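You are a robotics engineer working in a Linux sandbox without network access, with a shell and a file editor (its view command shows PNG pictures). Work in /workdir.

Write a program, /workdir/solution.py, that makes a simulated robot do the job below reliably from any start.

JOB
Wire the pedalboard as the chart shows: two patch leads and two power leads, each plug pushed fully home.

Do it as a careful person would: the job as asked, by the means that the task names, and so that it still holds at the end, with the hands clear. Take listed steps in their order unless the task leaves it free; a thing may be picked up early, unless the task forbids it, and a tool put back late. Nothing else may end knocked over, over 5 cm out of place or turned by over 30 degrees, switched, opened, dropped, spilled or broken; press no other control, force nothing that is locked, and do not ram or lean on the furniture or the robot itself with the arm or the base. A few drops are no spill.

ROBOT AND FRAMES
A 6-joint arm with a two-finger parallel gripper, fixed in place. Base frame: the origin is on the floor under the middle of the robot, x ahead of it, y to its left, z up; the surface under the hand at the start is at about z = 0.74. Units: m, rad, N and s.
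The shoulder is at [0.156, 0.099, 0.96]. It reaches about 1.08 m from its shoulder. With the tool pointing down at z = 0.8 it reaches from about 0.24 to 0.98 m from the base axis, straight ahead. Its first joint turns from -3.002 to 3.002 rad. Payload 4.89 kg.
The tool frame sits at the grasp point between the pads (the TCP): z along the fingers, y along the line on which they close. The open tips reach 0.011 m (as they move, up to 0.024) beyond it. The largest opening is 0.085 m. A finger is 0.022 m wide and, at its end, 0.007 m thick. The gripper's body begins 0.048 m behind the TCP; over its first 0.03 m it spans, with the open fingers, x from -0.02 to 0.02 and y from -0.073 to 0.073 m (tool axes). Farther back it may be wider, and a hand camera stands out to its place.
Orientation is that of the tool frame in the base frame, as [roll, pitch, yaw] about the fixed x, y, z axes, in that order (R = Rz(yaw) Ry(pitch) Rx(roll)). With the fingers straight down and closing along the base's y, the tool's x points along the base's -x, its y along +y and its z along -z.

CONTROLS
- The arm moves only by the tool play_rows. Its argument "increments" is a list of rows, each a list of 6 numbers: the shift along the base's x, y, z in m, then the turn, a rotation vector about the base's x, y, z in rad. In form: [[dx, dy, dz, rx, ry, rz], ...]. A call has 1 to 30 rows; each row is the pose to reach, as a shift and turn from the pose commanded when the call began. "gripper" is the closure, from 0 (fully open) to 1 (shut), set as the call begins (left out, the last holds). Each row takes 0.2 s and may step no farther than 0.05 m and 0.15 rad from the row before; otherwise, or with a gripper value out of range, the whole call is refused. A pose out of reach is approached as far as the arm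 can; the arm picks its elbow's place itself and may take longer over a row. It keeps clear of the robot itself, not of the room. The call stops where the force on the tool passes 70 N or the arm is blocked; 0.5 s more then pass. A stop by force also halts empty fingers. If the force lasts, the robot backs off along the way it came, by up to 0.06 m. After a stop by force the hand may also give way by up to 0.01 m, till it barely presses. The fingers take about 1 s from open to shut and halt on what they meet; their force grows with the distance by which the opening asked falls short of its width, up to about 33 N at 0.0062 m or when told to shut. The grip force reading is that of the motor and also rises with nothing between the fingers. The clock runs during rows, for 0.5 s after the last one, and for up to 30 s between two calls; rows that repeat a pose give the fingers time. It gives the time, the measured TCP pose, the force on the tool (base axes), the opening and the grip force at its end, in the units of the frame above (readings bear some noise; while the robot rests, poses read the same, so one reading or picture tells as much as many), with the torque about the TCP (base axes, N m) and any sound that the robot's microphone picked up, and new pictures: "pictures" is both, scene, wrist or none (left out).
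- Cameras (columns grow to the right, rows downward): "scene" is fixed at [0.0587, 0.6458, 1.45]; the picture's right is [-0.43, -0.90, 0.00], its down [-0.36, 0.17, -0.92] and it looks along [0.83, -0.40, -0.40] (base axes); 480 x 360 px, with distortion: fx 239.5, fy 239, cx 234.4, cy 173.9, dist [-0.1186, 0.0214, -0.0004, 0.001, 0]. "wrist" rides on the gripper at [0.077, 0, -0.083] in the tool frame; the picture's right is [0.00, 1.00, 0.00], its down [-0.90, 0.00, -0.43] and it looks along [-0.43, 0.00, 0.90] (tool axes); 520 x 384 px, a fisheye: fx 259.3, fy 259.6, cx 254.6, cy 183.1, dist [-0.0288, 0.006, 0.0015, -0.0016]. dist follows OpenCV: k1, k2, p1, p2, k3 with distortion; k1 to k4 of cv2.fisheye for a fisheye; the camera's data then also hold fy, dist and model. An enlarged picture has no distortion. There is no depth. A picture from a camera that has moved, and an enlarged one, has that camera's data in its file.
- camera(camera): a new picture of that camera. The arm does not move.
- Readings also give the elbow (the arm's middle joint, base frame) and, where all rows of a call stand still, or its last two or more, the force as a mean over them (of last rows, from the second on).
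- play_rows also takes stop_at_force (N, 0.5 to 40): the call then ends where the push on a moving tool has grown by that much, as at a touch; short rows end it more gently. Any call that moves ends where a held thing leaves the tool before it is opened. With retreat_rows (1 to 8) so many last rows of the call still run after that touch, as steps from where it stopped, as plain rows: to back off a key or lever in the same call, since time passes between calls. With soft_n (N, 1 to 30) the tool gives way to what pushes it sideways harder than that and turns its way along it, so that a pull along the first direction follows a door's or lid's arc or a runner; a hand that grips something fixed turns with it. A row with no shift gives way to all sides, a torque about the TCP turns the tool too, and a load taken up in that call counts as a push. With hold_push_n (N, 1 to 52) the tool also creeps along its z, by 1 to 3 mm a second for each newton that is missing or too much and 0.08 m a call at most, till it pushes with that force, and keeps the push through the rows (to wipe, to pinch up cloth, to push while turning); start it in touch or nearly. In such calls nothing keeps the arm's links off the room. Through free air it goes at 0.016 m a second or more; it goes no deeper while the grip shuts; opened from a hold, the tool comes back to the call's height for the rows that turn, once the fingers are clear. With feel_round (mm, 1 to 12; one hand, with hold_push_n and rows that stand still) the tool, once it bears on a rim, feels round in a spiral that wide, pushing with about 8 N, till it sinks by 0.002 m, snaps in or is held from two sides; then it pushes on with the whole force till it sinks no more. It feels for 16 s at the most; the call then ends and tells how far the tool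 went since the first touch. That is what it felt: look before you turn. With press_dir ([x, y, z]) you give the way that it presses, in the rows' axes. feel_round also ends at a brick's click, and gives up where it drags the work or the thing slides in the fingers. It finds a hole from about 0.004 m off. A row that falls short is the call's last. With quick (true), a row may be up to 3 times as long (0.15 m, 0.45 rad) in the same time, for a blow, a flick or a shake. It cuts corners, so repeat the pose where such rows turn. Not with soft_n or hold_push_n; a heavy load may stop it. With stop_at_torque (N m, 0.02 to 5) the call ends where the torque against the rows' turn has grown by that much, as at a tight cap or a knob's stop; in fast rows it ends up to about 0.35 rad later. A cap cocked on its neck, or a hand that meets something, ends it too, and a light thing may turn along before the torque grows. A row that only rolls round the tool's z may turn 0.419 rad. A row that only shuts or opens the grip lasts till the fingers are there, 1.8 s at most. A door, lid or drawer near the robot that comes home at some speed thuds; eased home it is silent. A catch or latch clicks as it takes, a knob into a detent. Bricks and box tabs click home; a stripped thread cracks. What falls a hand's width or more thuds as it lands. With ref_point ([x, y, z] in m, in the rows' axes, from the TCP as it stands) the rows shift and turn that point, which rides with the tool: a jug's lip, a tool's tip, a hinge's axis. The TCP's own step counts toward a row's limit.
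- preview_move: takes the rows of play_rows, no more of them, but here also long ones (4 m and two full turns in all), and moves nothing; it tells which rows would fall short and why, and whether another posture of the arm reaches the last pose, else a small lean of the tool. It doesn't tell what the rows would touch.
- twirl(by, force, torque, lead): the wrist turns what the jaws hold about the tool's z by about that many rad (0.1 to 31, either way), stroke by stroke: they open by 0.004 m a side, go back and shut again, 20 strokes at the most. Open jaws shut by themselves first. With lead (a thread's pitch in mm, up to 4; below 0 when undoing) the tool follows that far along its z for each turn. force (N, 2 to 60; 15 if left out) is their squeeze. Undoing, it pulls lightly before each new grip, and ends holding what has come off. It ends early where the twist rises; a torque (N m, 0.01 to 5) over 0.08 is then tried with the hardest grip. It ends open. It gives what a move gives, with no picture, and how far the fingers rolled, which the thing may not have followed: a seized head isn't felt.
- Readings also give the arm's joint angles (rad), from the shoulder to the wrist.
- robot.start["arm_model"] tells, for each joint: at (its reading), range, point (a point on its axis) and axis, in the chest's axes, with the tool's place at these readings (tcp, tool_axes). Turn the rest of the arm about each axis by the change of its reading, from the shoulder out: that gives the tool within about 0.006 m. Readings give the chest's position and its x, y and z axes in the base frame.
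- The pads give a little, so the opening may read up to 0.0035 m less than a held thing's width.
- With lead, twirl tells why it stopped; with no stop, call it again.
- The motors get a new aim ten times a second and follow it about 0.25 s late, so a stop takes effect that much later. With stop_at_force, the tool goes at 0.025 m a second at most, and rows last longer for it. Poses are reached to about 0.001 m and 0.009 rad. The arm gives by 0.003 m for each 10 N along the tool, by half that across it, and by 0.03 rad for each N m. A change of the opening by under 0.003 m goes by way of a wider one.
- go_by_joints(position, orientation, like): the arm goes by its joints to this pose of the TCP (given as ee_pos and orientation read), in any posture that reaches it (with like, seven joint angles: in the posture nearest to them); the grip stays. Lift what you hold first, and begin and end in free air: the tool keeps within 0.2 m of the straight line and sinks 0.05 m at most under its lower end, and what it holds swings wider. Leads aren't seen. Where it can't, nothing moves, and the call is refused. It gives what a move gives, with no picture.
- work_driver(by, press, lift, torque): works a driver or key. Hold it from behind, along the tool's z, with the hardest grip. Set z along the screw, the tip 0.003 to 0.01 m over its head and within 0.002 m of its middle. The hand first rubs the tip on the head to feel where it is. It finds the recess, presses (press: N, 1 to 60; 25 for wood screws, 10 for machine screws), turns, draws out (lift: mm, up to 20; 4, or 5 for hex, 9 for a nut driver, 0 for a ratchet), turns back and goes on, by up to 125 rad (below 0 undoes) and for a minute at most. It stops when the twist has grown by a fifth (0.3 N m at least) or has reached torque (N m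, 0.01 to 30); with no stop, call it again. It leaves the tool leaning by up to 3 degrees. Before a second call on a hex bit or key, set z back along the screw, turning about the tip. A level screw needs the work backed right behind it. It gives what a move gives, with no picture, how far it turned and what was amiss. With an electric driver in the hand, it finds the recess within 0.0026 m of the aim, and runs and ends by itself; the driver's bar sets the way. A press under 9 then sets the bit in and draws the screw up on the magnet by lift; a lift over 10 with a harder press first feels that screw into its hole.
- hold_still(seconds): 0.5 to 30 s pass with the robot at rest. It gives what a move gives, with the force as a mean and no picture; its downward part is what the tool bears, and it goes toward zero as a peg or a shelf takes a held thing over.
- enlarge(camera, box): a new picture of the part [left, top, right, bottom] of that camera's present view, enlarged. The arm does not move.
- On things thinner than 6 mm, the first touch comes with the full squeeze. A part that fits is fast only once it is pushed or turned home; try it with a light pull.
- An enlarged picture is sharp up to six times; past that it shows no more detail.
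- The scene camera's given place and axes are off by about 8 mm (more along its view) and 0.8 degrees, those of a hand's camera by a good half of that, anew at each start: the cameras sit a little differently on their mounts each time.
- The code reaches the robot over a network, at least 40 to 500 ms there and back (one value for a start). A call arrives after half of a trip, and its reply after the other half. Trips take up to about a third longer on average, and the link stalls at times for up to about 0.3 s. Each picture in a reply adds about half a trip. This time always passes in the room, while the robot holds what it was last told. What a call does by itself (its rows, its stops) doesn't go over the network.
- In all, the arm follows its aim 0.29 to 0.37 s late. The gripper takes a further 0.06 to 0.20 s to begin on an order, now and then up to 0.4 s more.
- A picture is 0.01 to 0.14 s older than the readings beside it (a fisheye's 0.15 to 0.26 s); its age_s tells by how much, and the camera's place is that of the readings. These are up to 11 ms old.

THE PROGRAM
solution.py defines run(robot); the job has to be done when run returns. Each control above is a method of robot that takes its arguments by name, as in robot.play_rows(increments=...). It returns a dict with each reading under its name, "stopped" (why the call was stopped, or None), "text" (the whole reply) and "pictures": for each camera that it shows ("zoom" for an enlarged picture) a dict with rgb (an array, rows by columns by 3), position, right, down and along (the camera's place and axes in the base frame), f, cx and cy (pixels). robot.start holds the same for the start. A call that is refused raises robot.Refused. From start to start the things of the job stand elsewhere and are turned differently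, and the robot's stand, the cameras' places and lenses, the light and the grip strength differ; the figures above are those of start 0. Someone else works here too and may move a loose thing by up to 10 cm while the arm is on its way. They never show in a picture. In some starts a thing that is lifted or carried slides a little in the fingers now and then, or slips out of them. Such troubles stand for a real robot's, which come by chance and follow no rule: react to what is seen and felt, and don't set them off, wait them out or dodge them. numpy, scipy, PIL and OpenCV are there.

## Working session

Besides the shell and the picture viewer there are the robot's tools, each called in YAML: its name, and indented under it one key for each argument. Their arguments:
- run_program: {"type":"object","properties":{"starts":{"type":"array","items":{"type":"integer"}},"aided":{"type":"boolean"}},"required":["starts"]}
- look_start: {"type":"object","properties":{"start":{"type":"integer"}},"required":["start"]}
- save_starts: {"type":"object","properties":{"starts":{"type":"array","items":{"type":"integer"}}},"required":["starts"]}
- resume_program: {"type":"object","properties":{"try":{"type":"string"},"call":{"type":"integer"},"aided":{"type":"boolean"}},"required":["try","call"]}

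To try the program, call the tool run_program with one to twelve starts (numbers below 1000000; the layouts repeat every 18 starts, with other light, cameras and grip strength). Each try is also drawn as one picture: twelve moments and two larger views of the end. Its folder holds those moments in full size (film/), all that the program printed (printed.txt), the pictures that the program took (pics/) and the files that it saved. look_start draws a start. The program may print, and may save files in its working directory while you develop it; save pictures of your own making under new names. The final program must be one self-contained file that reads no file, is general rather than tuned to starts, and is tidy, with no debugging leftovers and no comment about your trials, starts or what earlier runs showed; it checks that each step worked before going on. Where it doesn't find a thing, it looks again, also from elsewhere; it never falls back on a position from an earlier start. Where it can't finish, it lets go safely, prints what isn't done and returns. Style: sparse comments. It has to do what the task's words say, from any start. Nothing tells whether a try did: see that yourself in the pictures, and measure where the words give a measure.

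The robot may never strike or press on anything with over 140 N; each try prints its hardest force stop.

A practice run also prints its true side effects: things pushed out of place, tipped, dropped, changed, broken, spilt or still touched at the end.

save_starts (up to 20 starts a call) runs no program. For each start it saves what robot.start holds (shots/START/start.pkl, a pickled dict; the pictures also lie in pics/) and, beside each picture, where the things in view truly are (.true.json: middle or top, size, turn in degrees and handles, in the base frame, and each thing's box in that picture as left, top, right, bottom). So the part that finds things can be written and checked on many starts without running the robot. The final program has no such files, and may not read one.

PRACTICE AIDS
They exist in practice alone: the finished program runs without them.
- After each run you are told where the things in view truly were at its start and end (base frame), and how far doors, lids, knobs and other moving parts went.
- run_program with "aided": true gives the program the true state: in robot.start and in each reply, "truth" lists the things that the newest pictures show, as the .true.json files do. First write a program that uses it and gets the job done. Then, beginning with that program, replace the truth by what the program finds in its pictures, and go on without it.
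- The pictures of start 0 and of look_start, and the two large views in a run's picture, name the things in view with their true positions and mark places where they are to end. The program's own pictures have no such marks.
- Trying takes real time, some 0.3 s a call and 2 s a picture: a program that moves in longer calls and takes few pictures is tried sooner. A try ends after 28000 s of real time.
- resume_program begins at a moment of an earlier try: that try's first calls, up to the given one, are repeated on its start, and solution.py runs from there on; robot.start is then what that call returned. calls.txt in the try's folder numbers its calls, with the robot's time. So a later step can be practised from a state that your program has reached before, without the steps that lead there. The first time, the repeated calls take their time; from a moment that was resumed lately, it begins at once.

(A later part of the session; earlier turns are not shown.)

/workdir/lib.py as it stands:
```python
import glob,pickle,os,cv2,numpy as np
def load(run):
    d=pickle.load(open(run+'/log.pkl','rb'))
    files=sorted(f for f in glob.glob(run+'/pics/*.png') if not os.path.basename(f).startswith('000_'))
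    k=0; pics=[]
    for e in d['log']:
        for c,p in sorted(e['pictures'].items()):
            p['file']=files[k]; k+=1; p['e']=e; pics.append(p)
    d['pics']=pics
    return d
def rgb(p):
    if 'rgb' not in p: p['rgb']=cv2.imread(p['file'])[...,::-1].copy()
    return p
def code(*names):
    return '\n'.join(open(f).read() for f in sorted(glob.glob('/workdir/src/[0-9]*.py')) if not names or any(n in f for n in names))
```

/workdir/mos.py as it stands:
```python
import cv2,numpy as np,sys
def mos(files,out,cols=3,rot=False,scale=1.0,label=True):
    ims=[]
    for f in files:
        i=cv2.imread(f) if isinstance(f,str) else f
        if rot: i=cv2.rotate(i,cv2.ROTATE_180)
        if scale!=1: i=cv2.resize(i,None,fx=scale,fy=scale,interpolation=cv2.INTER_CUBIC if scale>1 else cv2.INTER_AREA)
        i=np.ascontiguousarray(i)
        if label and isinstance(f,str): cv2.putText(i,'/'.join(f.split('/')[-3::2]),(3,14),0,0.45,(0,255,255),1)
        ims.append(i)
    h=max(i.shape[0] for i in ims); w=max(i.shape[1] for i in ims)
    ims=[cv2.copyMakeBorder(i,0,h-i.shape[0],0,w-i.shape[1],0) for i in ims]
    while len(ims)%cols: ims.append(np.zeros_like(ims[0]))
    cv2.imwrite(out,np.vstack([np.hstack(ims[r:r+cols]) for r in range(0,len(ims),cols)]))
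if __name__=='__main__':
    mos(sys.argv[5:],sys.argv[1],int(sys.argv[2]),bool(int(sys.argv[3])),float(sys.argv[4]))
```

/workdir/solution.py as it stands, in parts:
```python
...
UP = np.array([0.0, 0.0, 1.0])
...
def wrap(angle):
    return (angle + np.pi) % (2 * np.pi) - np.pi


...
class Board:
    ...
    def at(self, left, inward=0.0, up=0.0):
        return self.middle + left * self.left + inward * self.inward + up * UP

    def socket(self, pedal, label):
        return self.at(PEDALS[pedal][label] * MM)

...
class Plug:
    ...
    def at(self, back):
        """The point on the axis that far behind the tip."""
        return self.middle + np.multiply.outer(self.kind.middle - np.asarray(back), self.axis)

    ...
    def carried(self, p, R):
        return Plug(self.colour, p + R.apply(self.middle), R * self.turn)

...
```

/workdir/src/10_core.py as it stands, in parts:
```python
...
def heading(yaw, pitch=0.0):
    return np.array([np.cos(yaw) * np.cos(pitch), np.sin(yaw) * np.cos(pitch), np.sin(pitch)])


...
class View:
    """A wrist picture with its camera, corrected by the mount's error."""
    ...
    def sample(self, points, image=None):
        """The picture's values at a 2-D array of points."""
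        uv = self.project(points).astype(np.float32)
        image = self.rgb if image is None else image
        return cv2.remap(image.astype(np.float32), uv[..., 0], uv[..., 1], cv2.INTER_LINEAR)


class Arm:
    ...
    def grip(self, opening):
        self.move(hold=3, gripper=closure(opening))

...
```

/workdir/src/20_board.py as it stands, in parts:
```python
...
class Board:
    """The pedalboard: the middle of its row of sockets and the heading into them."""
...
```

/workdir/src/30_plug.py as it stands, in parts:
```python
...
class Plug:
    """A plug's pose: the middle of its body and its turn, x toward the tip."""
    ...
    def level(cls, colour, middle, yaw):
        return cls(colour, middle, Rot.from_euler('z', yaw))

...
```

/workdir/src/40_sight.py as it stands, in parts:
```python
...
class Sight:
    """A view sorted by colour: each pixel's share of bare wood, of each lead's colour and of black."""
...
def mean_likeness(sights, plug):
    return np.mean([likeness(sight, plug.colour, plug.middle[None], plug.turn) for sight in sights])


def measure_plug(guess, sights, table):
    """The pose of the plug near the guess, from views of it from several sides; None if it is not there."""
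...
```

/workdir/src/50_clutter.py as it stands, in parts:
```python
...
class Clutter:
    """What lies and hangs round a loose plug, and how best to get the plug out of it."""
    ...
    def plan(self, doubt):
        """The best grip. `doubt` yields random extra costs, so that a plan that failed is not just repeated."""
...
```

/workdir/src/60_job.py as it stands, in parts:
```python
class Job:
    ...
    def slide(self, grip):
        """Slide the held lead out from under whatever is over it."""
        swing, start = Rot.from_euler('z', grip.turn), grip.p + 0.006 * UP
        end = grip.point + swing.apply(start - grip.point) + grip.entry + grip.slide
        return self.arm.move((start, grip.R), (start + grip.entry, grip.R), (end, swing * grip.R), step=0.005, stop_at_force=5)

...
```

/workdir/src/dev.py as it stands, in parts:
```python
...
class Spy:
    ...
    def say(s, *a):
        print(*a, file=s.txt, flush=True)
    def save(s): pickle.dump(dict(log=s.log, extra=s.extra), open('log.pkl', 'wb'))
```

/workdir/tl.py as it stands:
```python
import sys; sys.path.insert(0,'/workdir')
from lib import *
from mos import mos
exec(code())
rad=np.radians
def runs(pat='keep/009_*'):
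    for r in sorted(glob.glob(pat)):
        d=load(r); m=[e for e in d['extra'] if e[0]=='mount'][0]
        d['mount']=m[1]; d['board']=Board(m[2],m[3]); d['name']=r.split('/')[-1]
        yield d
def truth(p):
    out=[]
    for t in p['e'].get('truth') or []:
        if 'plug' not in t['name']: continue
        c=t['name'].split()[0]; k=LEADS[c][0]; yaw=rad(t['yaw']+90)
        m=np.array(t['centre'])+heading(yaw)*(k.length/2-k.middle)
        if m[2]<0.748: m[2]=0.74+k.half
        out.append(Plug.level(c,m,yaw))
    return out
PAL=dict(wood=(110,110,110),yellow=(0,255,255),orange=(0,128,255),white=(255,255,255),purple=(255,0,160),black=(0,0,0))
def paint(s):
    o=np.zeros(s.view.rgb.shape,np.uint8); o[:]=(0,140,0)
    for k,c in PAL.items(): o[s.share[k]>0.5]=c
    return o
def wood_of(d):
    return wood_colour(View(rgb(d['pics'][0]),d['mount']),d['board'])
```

```bash
cd /workdir && cat > src/dev_wrap.py <<'E'

_run = run
def _hook(cls, name, after=None, tag=True):
    f = getattr(cls, name)
    def g(self, *a, **k):
        old = SPY.tag
        if tag: SPY.tag = name
        try: r = f(self, *a, **k)
        except Trouble as t:
            if not getattr(t, 'said', 0): SPY.say('!! TROUBLE', name, t, f'#{SPY.n}'); t.said = 1
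            raise
        finally: SPY.tag = old
        if after: after(self, r, *a, **k)
        return r
    setattr(cls, name, g)
mm = lambda v: np.round(np.asarray(v, float) * 1e3, 1).tolist()
dg = lambda v: round(float(np.degrees(v)), 1)
def _pl(p, b): return f"{p.colour}(l{(p.middle - b.middle) @ b.left * 1e3:.0f} d{(b.middle - p.middle) @ b.inward * 1e3:.0f} z{(p.middle[2] - b.table) * 1e3:.1f} yaw{dg(p.yaw - b.yaw):.0f} pit{dg(p.pitch):.0f} s{getattr(p, 'score', 0):.1f})"
def _tr(p):
    T = [t for t in SPY.truth or [] if t['name'].startswith(p.colour) and 'plug' in t['name']]
    if not T: return ''
    c = p.at(p.kind.length / 2); t = min(T, key=lambda t: np.linalg.norm(c - t['centre']))
    return f"err{mm(p.turn.inv().apply(c - t['centre']))} {dg(wrap(p.yaw - np.radians(t['yaw'] + 90)))} tilt{t['tilt']}"
def _survey(j, r):
    SPY.extra.append(('mount', j.arm.mount, j.board.middle, j.board.yaw)); SPY.say('BOARD', j.board.middle.round(4), dg(j.board.yaw), mm(j.arm.mount)); SPY.b0 = j.board
def _study(j, c, g):
    SPY.extra.append(('study', SPY.npic - 3, g.colour, g.middle, g.yaw, j.board.middle, j.board.yaw, dict(j.seated), j.arm.mount))
    SPY.say('STUDY', f'pic{SPY.npic - 3}', _pl(c.plug, j.board), _tr(c.plug), 'like', round(mean_likeness(c.sights, c.plug), 2), 'trace', len(c.cable), 'balls', len(c.balls))
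def _plan(c, g, d):
    if g:
        loc = lambda v: np.round(Rot.from_euler('z', -g.yaw).apply(v)[:2] * 1e3).tolist()
        SPY.say('PLAN', 'FINAL' if g.final else 'TOW', f'along{g.along * 1e3:.0f} lean{dg(g.lean):.0f} bottom{(g.bottom - c.board.table) * 1e3:.1f} entry{loc(g.entry)} slide{loc(g.slide)} turn{dg(g.turn):.0f} cost{g.cost:.1f}')
        SPY.brief.append(c.plug.colour[0] + ('' if g.final else 'T') + ('e' if g.entry.any() else '') + ('s' if g.final and g.slide.any() else ''))
def _push(j, d, held, mouth):
    L = []
    for e in SPY.log[::-1]:
        if e['tag'] != 'push': break
        q = held.carried(np.array(e['ee_pos']), Rot.from_euler('xyz', e['orientation'])).at(0) - mouth; F = np.array(e.get('mean force', e['force']))
        L.append(f"{q @ j.board.inward * 1e3:.1f}:{-F @ j.board.inward:.1f}")
        if len(L) == 1: side = round(F @ j.board.left, 1), round(F[2], 1)
    SPY.say('PUSH', *L[::-1], 'side', *side)
def _line(j, r, held, socket):
    SPY.extra.append(('pre', SPY.npic - 1, held.colour, held.middle, held.turn.as_quat(), j.arm.p, j.arm.R.as_quat()))
    SPY.say('LINEUP', f'pic{SPY.npic - 1}', socket, 'ring', mm(r[0] - j.board.socket(*socket)), 'slip', mm(r[1]), _tr(held.carried(j.arm.p, j.arm.R)), 'w', j.arm.width)
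_hook(Job, 'survey', _survey); _hook(Job, 'study', _study); _hook(Clutter, 'plan', _plan); _hook(Job, 'push', _push); _hook(Job, 'line_up', _line)
_hook(Job, 'find', lambda j, r, *a: SPY.say('FIND', f'pic{SPY.npic - 1}', *[_pl(p, j.board) for p in r]))
_hook(Job, 'locate', lambda j, r: SPY.say('locate', mm(j.board.middle - SPY.b0.middle), dg(j.board.yaw - SPY.b0.yaw)))
_hook(Job, 'gap', lambda j, r, s: SPY.say('GAP', f'pic{SPY.npic - 1}', s, r if r is None else mm(r)))
_hook(Job, 'take', lambda j, r, *a: SPY.say('TAKE', j.arm.width))
_hook(Job, 'slide', lambda j, r, *a: r or SPY.say('!! slide stopped'))
for _n in ('attempt', 'put_back', 'put_down', 'press', 'make_sure', 'leave', 'carry'): _hook(Job, _n)
def run(robot):
    global SPY
    SPY = Spy(robot); SPY.brief = []
    try: _run(SPY)
    finally: SPY.save(); print(*SPY.brief)
E
cat > build.sh <<'E'
#!/bin/bash
# build.sh dev|final
cd /workdir
if [ "$1" = final ]; then cat src/[1-9]0_*.py > solution.py; else cat src/[1-9]0_*.py src/dev.py src/dev_wrap.py > solution.py; fi
python3 -m py_compile solution.py && wc -l solution.py
E
cat > tr.sh <<'E'
#!/bin/bash
for r in "$@"; do echo "== $r"; grep -v '^  #' $r/trace.txt | cut -c1-200; done
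E
chmod +x build.sh tr.sh; ./build.sh dev
```

```text
1191 solution.py
```

run_program:
  starts: [7,13]
  aided: true

```text
start 7: the program ran to its end; ended at 1937 s after 1090 calls; force stops 0; side effects: none; picture: runs/010_start7/film.png
truly, at the start (base frame, m): yellow patch lead middle [0.735, 0.139, 0.745]; yellow patch plug middle [0.847, 0.151, 0.747], turned -104.0 degrees; yellow patch plug middle [0.826, 0.073, 0.747], turned -104.0 degrees; white power lead middle [0.737, 0.075, 0.743]; white power plug middle [0.835, 0.035, 0.746], turned -90.0 degrees; orange patch lead middle [0.696, -0.028, 0.744]; orange patch plug middle [0.806, -0.046, 0.747], turned -120.0 degrees; orange patch plug middle [0.766, -0.115, 0.747], turned -120.0 degrees; purple power lead middle [0.763, -0.167, 0.745]; purple power plug middle [0.852, -0.099, 0.746], turned -83.0 degrees; purple power plug middle [0.862, -0.179, 0.746], turned -83.0 degrees
truly, at the end (base frame, m): yellow patch lead middle [0.798, 0.137, 0.768]; yellow patch plug middle [0.901, 0.168, 0.781], turned -88.0 degrees; yellow patch plug middle [0.903, 0.112, 0.781], turned -88.0 degrees; white power lead middle [0.808, 0.039, 0.765]; white power plug middle [0.898, 0.081, 0.781], turned -88.0 degrees; white power plug middle [0.901, -0.014, 0.781], turned -88.0 degrees; orange patch lead middle [0.81, -0.038, 0.771]; orange patch plug middle [0.905, 0.05, 0.781], turned -87.0 degrees; orange patch plug middle [0.911, -0.118, 0.781], turned -88.0 degrees; purple power lead middle [0.812, -0.124, 0.763]; purple power plug middle [0.906, -0.149, 0.781], turned -88.0 degrees
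Trying again: the white plug would not go into ('supply', 'A')
Trying again: the white plug would not go into ('supply', 'A')
Trying again: the white plug would not go into ('supply', 'A')
Trying again: the white plug would not go into ('supply', 'A')
Trying again: the white plug would not go into ('supply', 'A')
Trying again: the white plug would not go into ('supply', 'A')
Trying again: the white plug would not go into ('supply', 'A')
Trying again: the white plug was not caught cleanly
Trying again: the white plug was not caught cleanly
Trying again: the white plug was not caught cleanly
Trying again: the white plug was not caught cleanly
Trying again: the white plug would not go into ('chorus', '9V')
Trying again: the white plug would not go into ('chorus', '9V')
All eight plugs are home.
y yTe yT yT ye oT oTe oT oT oT oT oT o oT oT oT oT oT oT oT oTe oT we w w we w w w w wTe wTe wT wT wT w wTe wT wTe p p oT oes w wT w w

start 13: the program ran to its end; ended at 1230 s after 540 calls; force stops 0; side effects: none; picture: runs/010_start13/film.png
truly, at the start (base frame, m): yellow patch lead middle [0.584, 0.274, 0.744]; yellow patch plug middle [0.652, 0.363, 0.747], turned -58.0 degrees; yellow patch plug middle [0.694, 0.295, 0.747], turned -58.0 degrees; white power lead middle [0.629, 0.142, 0.743]; white power plug middle [0.698, 0.223, 0.746], turned -63.0 degrees; white power plug middle [0.735, 0.151, 0.746], turned -63.0 degrees; orange patch lead middle [0.59, 0.08, 0.745]; orange patch plug middle [0.703, 0.075, 0.747], turned -112.0 degrees; orange patch plug middle [0.67, 0.002, 0.747], turned -114.0 degrees; purple power lead middle [0.712, -0.25, 0.743]; pedalboard middle [0.884, 0.137, 0.781], turned -92.0 degrees
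truly, at the end (base frame, m): yellow patch lead middle [0.716, 0.237, 0.771]; yellow patch plug middle [0.817, 0.282, 0.781], turned -91.0 degrees; yellow patch plug middle [0.815, 0.226, 0.781], turned -91.0 degrees; white power lead middle [0.725, 0.159, 0.77]; white power plug middle [0.805, 0.1, 0.781], turned -93.0 degrees; white power plug middle [0.808, 0.195, 0.781], turned -91.0 degrees; orange patch lead middle [0.714, 0.085, 0.767]; orange patch plug middle [0.813, 0.164, 0.781], turned -91.0 degrees; orange patch plug middle [0.808, -0.004, 0.781], turned -92.0 degrees; purple power lead middle [0.706, 0.016, 0.765]; purple power plug middle [0.804, 0.06, 0.781], turned -92.0 degrees; purple power plug middle [0.801, -0.035, 0.781], turned -92.0 degrees; pedalboard middle [0.888, 0.136, 0.781], turned -92.0 degrees
Trying again: a white plug was not where it seemed to be
All eight plugs are home.
yT yT yT yT yT y yT yT ye o oT oT os wTe w wTe w p p
```

```bash
cd /workdir; cp -r runs/010_* keep/; ./tr.sh runs/010_start13 | grep -v -E "^(locate|TAKE)" | cut -c1-170
```

```text
== runs/010_start13
BOARD [0.8147 0.1389 0.7813] -2.1 [0.9, 1.7, -3.7, 11.7, -5.4, -1.2]
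FIND pic8 yellow(l145 d135 z6.7 yaw32 pit0 s1.5) yellow(l212 d180 z6.7 yaw32 pit0 s1.5)
STUDY pic9 yellow(l146 d136 z6.7 yaw34 pit0 s0.0) err[-0.8, 0.1, -0.2] -0.1 tilt90 like 1.27 trace 22 balls 1465
PLAN TOW along47 lean0 bottom5.4 entry[0.0, 0.0] slide[-0.0, 20.0] turn0 cost6.6
FIND pic14 yellow(l211 d181 z6.7 yaw32 pit0 s1.5) yellow(l162 d146 z6.7 yaw32 pit0 s1.4)
STUDY pic15 yellow(l162 d146 z6.7 yaw35 pit0 s0.0) err[-1.3, 0.3, -0.2] -0.7 tilt90 like 1.3 trace 22 balls 904
PLAN TOW along36 lean0 bottom5.4 entry[0.0, 0.0] slide[21.0, 21.0] turn0 cost7.3
FIND pic20 yellow(l190 d141 z6.7 yaw42 pit0 s1.5) yellow(l215 d180 z6.7 yaw22 pit0 s1.4)
STUDY pic21 yellow(l189 d141 z6.7 yaw42 pit0 s0.0) err[-1.2, 0.9, -0.2] 0.1 tilt90 like 1.27 trace 23 balls 845
PLAN TOW along36 lean0 bottom5.4 entry[0.0, 0.0] slide[37.0, -15.0] turn0 cost7.3
FIND pic26 yellow(l239 d170 z6.7 yaw42 pit0 s1.5) yellow(l203 d103 z6.7 yaw42 pit0 s1.4)
STUDY pic27 yellow(l203 d104 z6.7 yaw44 pit0 s0.0) err[-1.1, -0.3, -0.2] -0.8 tilt90 like 1.26 trace 26 balls 2043
PLAN TOW along58 lean0 bottom5.4 entry[0.0, 0.0] slide[0.0, 20.0] turn0 cost7.8
FIND pic32 yellow(l239 d170 z6.7 yaw42 pit0 s1.5) yellow(l216 d119 z6.7 yaw52 pit0 s1.5)
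STUDY pic33 yellow(l216 d120 z6.7 yaw53 pit0 s0.0) err[-0.6, 0.8, -0.2] -0.3 tilt90 like 1.22 trace 26 balls 1603
PLAN TOW along101 lean0 bottom0.4 entry[0.0, 0.0] slide[0.0, 0.0] turn-53 cost11.5
FIND pic37 yellow(l274 d146 z6.7 yaw22 pit0 s1.4) yellow(l178 d100 z6.7 yaw12 pit0 s1.3)
STUDY pic38 yellow(l178 d100 z6.7 yaw8 pit0 s0.0) err[-0.8, 0.1, -0.2] -0.2 tilt90 like 1.28 trace 17 balls 2244
PLAN FINAL along45 lean12 bottom0.8 entry[0.0, 0.0] slide[0.0, 0.0] turn0 cost3.1
LINEUP pic42 ('chorus', 'IN') ring [0.0, 0.0, 0.3] slip 0.4 err[0.8, -0.3, -0.1] 0.2 tilt90 w 0.0129
PUSH -3.3:-0.0 2.2:0.1 5.8:1.4 12.1:2.8 18.6:3.9 27.7:8.9 29.1:9.1 29.8:9.1 31.2:11.2 31.2:14.1 31.2:17.3 side -2.2 0.4
GAP pic45 ('chorus', 'IN') -0.8
FIND pic47 yellow(l265 d136 z6.7 yaw72 pit0 s1.2)
STUDY pic48 yellow(l265 d136 z6.7 yaw68 pit0 s0.0) err[-1.0, 0.4, 0.4] -0.3 tilt90 like 1.09 trace 20 balls 504
PLAN TOW along88 lean0 bottom0.4 entry[0.0, 0.0] slide[7.0, -7.0] turn-34 cost8.4
FIND pic52 yellow(l256 d114 z6.7 yaw62 pit0 s1.4)
STUDY pic53 yellow(l255 d115 z6.7 yaw60 pit0 s0.0) err[-1.3, 0.6, 0.4] 0.2 tilt90 like 1.15 trace 22 balls 1359
PLAN TOW along138 lean0 bottom0.4 entry[0.0, 0.0] slide[-23.0, 33.0] turn0 cost11.5
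FIND pic57 yellow(l221 d204 z6.7 yaw92 pit0 s1.4)
STUDY pic58 yellow(l220 d204 z6.7 yaw90 pit0 s0.0) err[-1.1, 1.3, 0.4] -0.7 tilt90 like 1.06 trace 17 balls 390
PLAN FINAL along48 lean12 bottom0.8 entry[0.0, -20.0] slide[0.0, 0.0] turn0 cost3.0
LINEUP pic62 ('fuzz', 'OUT') ring [0.0, 0.3, 0.4] slip 0.5 err[0.3, -0.0, 0.5] -0.1 tilt90 w 0.0141
PUSH -2.6:-0.2 3.0:-0.3 5.5:1.3 12.4:2.7 18.8:3.5 27.4:8.7 28.3:8.9 30.2:8.5 31.0:9.0 31.6:9.5 31.6:13.5 33.1:13.4 34.1:13.9 side 1.7 -0.0
GAP pic65 ('fuzz', 'OUT') -0.4
FIND pic66 orange(l-66 d119 z6.7 yaw-18 pit-0 s1.4) orange(l-140 d148 z6.7 yaw-18 pit-0 s1.3)
STUDY pic67 orange(l-65 d121 z6.7 yaw-20 pit-0 s0.0) err[-1.6, -0.5, 0.5] 0.3 tilt90 like 1.24 trace 19 balls 2656
PLAN FINAL along48 lean12 bottom0.8 entry[0.0, 0.0] slide[0.0, 0.0] turn0 cost0.0
LINEUP pic71 ('chorus', 'OUT') ring [0.0, 0.6, 0.1] slip 0.1 err[-0.0, 0.3, 1.1] 0.3 tilt90 w 0.0132
PUSH -3.0:0.0 2.8:0.1 5.7:1.1 13.2:3.8 18.9:4.4 27.4:9.0 29.2:9.0 30.0:9.1 31.3:9.1 31.3:10.3 31.4:16.7 side -0.2 3.1
GAP pic74 ('chorus', 'OUT') -0.7
FIND pic75 orange(l-136 d140 z6.7 yaw-68 pit-0 s1.3)
STUDY pic76 orange(l-134 d140 z6.7 yaw-63 pit-0 s0.0) err[-0.5, -1.3, 0.3] -0.4 tilt90 like 1.19 trace 20 balls 844
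PLAN TOW along15 lean0 bottom0.8 entry[0.0, 0.0] slide[8.0, -18.0] turn32 cost7.9
FIND pic80 orange(l-134 d128 z6.7 yaw-58 pit-0 s1.4)
STUDY pic81 orange(l-130 d130 z6.7 yaw-55 pit-0 s0.0) err[-0.5, -1.2, 0.3] -0.4 tilt90 like 1.23 trace 21 balls 1490
PLAN TOW along97 lean0 bottom0.4 entry[0.0, 0.0] slide[0.0, 0.0] turn55 cost18.9
FIND pic84 orange(l-24 d42 z6.7 yaw22 pit0 s1.2)
STUDY pic85 orange(l-24 d44 z6.7 yaw28 pit0 s0.0) err[-0.8, 0.4, 0.3] 0.5 tilt90 like 1.34 trace 17 balls 1573
PLAN FINAL along48 lean12 bottom0.8 entry[0.0, 0.0] slide[-28.0, -11.0] turn0 cost2.2
LINEUP pic89 ('delay', 'IN') ring [0.0, 0.1, 0.4] slip 0.0 err[0.6, -0.5, 0.2] -0.5 tilt90 w 0.0135
PUSH -2.4:-0.1 3.0:0.5 6.0:0.2 12.5:2.4 18.7:2.9 27.3:9.0 27.8:9.0 29.1:8.9 30.8:9.1 31.7:8.9 31.8:13.0 32.9:13.5 33.4:14.5 side 0.2 1.5
GAP pic92 ('delay', 'IN') -0.3
FIND pic96 white(l7 d-51 z5.6 yaw-88 pit-0 s1.2) white(l79 d121 z5.6 yaw32 pit0 s1.1)
!! TROUBLE study a white plug was not where it seemed to be #342
FIND pic103 white(l11 d81 z5.6 yaw32 pit0 s1.1) white(l78 d121 z5.6 yaw32 pit0 s1.1)
STUDY pic104 white(l10 d83 z8.4 yaw30 pit3 s0.0) err[-0.9, 1.1, 3.2] 0.7 tilt90 like 0.96 trace 19 balls 2388
PLAN TOW along16 lean0 bottom5.4 entry[-8.0, -16.0] slide[-8.0, -18.0] turn0 cost9.9
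FIND pic112 white(l-29 d78 z5.6 yaw22 pit0 s1.5) white(l-135 d-113 z5.6 yaw-98 pit-0 s1.1)
STUDY pic113 white(l-27 d79 z7.9 yaw23 pit1 s0.0) err[-1.9, 1.0, 2.7] 0.7 tilt90 like 1.5 trace 17 balls 1926
PLAN FINAL along24 lean13 bottom3.0 entry[0.0, 0.0] slide[0.0, 0.0] turn0 cost1.3
LINEUP pic117 ('chorus', '9V') ring [0.0, 0.3, 0.3] slip -0.2 err[-2.0, 0.1, 2.6] -0.1 tilt89 w 0.0114
PUSH -3.6:-0.3 1.7:2.7 4.4:6.6 7.9:6.4 8.6:7.5 8.7:11.1 8.7:13.0 8.7:16.5 side -0.4 3.4
GAP pic120 ('chorus', '9V') 0.3
FIND pic122 white(l83 d122 z5.6 yaw32 pit0 s1.2)
STUDY pic123 white(l85 d122 z9.1 yaw26 pit-7 s0.0) err[-2.3, 1.1, 3.6] -2.4 tilt90 like 0.74 trace 26 balls 2902
PLAN TOW along16 lean0 bottom2.3 entry[8.0, 12.0] slide[0.0, 10.0] turn0 cost7.1
FIND pic127 white(l110 d119 z5.6 yaw42 pit0 s1.4)
STUDY pic128 white(l109 d119 z5.6 yaw43 pit0 s0.0) err[-1.1, -0.3, 0.3] 0.1 tilt90 like 1.33 trace 4 balls 2985
PLAN FINAL along24 lean12 bottom0.8 entry[0.0, 0.0] slide[0.0, 0.0] turn0 cost1.3
LINEUP pic132 ('supply', 'A') ring [0.0, 0.3, 0.4] slip 0.2 err[-0.5, -0.4, 0.3] 0.1 tilt90 w 0.0114
PUSH -3.4:0.3 2.1:1.5 4.6:4.0 7.3:7.6 9.0:6.2 9.8:6.2 10.5:8.7 10.5:10.6 10.5:16.8 side -1.2 1.4
GAP pic135 ('supply', 'A') -0.2
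FIND pic136 purple(l-300 d40 z5.6 yaw42 pit0 s1.5) purple(l-362 d-9 z5.6 yaw42 pit0 s1.2)
STUDY pic137 purple(l-299 d40 z5.6 yaw39 pit0 s0.0) err[-1.0, 0.5, 0.4] -0.1 tilt90 like 1.49 trace 26 balls 570
PLAN FINAL along24 lean12 bottom0.8 entry[0.0, 0.0] slide[0.0, 0.0] turn0 cost0.0
LINEUP pic141 ('supply', 'B') ring [0.0, 0.5, 0.5] slip 0.7 err[-0.6, 0.3, 1.1] -0.3 tilt90 w 0.0113
PUSH -2.8:-0.0 2.2:1.0 5.6:5.1 9.0:5.9 9.5:5.7 10.5:6.5 10.5:10.3 10.6:15.2 10.6:17.5 side -0.5 2.6
GAP pic144 ('supply', 'B') -0.2
FIND pic145 purple(l-316 d21 z5.6 yaw-48 pit-0 s1.5)
STUDY pic146 purple(l-314 d22 z5.6 yaw-51 pit-0 s0.0) err[-0.2, -0.7, 0.4] -0.2 tilt90 like 1.46 trace 25 balls 483
PLAN FINAL along24 lean12 bottom0.8 entry[0.0, 0.0] slide[0.0, 0.0] turn0 cost0.0
LINEUP pic150 ('delay', '9V') ring [0.0, 0.4, 0.4] slip 0.1 err[0.3, -0.2, 0.3] -0.5 tilt90 w 0.0116
PUSH -3.3:-0.2 2.5:1.1 4.7:3.7 7.9:6.7 9.1:6.3 9.3:6.2 10.6:8.7 10.7:13.5 11.6:14.2 12.3:13.0 13.8:11.9 side -0.6 0.5
GAP pic153 ('delay', '9V') -0.2
GAP pic156 ('chorus', 'IN') 0.0
GAP pic157 ('fuzz', 'OUT') -0.2
GAP pic158 ('chorus', 'OUT') 0.2
GAP pic159 ('delay', 'IN') 0.0
GAP pic160 ('chorus', '9V') 0.0
GAP pic161 ('supply', 'A') 0.1
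GAP pic162 ('supply', 'B') 0.0
GAP pic163 ('delay', '9V') -0.1
```

```bash
cd /workdir && cat >> tl.py <<'E'
def study(d,pic):
    e=[x for x in d['extra'] if x[0]=='study' and x[1]==pic][0]
    _,i,c,m,yaw,bm,by,seated,mount=e; B=Board(bm,by)
    S=[Sight(View(rgb(p),mount)) for p in d['pics'][i:i+3]]
    return Plug.level(c,m,yaw),S,B,seated
def draw(cl,grip=None,R=0.075,px=0.0004,k=0):
    B=cl.board; m=cl.plug.middle; g=np.arange(-R,R,px)
    grid=m-g[:,None,None]*B.inward-g[None,:,None]*B.left
    im=np.ascontiguousarray(cl.sights[k].view.sample(grid).astype(np.uint8)[...,::-1])
    uv=lambda p:(int(round((R-(p-m)@B.left)/px)),int(round((R-(p-m)@B.inward)/px)))
    for b,a in zip(cl.balls,cl.along):
        h=(b[2]-B.table)/0.04
        col=(0,170,0) if np.isfinite(a) else (int(255*max(0,1-2*h)),0,int(255*min(1,2*h)))
        cv2.circle(im,uv(b[:3]),1,col,-1)
    for p in cl.cable: cv2.circle(im,uv(p),2,(255,255,0),-1)
    if grip:
        for off,col in ((grip.entry,(0,255,255)),(0*UP,(255,255,255)),(grip.entry+grip.slide,(0,255,0))):
            t=grip.turn if col==(0,255,0) else 0
            pts=[uv(grip.point+off+a*.011*heading(grip.yaw+t)+b*(grip.opening/2+.007)*heading(grip.yaw+t+np.pi/2)) for a,b in((1,1),(1,-1),(-1,-1),(-1,1))]
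            cv2.polylines(im,[np.array(pts)],True,col,1)
        cv2.putText(im,f"{'F' if grip.final else 'T'} {grip.cost:.1f} z{(m[2]-B.table)*1e3:.1f}",(3,14),0,.5,(0,0,0),1)
    return im
E
cat > sv.py <<'E'
from tl import *
import time
ims=[]
for a in sys.argv[1:]:
    r,L=a.split(':'); d=load('keep/'+r)
    for i in map(int,L.split(',')):
        g,S,B,se=study(d,i); t=time.time(); p=measure_plug(g,S,B.table); t1=time.time(); cl=Clutter(p,S,B,se); t2=time.time(); gr=cl.plan(lambda:0)
        im=draw(cl,gr); cv2.putText(im,str(i),(3,34),0,.5,(0,0,0),1); ims.append(im)
print(round(t1-t,1),round(t2-t1,1),round(time.time()-t2,1))
mos(ims,'v/a.png',4)
E
python3 sv.py 010_start13:9,21,38,48,58,81,104,123
```

```text
2.3 0.9 0.9
```

View /workdir/v/a.png

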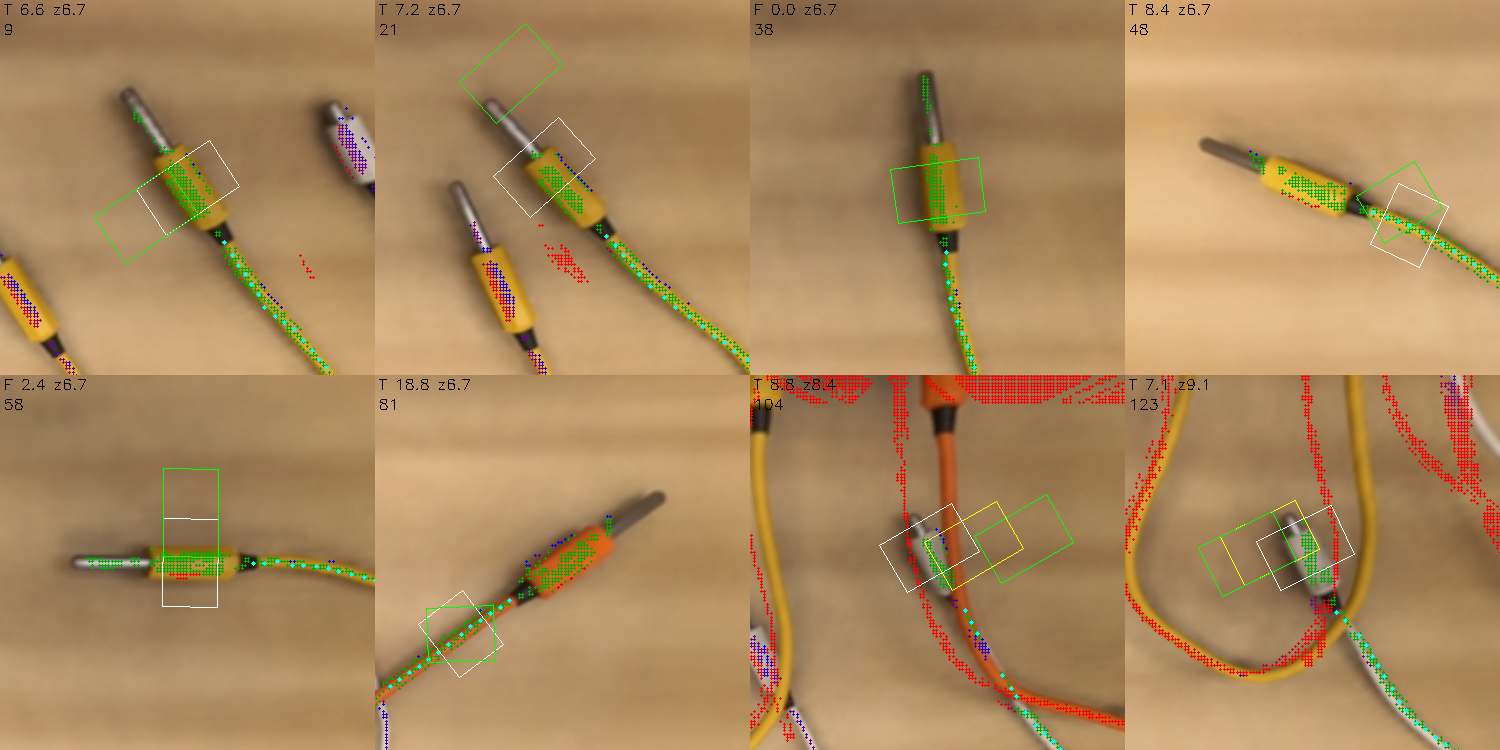

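```bash
cd /workdir; ls; wc -l src/*; cat build.sh
```

```text
__pycache__
base.py
build.sh
cal0.py
cal1.py
cal10.pkl
col.py
dims.py
e1.py
keep
lib.py
mos.py
mount10.pkl
pics
runs
shots
solution.py
src
start0
sv.py
t1.py
t2.py
t3.py
t4.py
t5.py
tl.py
tr.sh
v
  159 src/10_core.py
  138 src/20_board.py
   72 src/30_plug.py
  168 src/40_sight.py
  225 src/50_clutter.py
  347 src/60_job.py
   26 src/dev.py
   56 src/dev_wrap.py
   41 src/e_common.py
   95 src/e_data.py
   37 src/e_survey.py
   31 src/e_test.py
 1395 total
#!/bin/bash
# build.sh dev|final
cd /workdir
if [ "$1" = final ]; then cat src/[1-9]0_*.py > solution.py; else cat src/[1-9]0_*.py src/dev.py src/dev_wrap.py > solution.py; fi
python3 -m py_compile solution.py && wc -l solution.py
```

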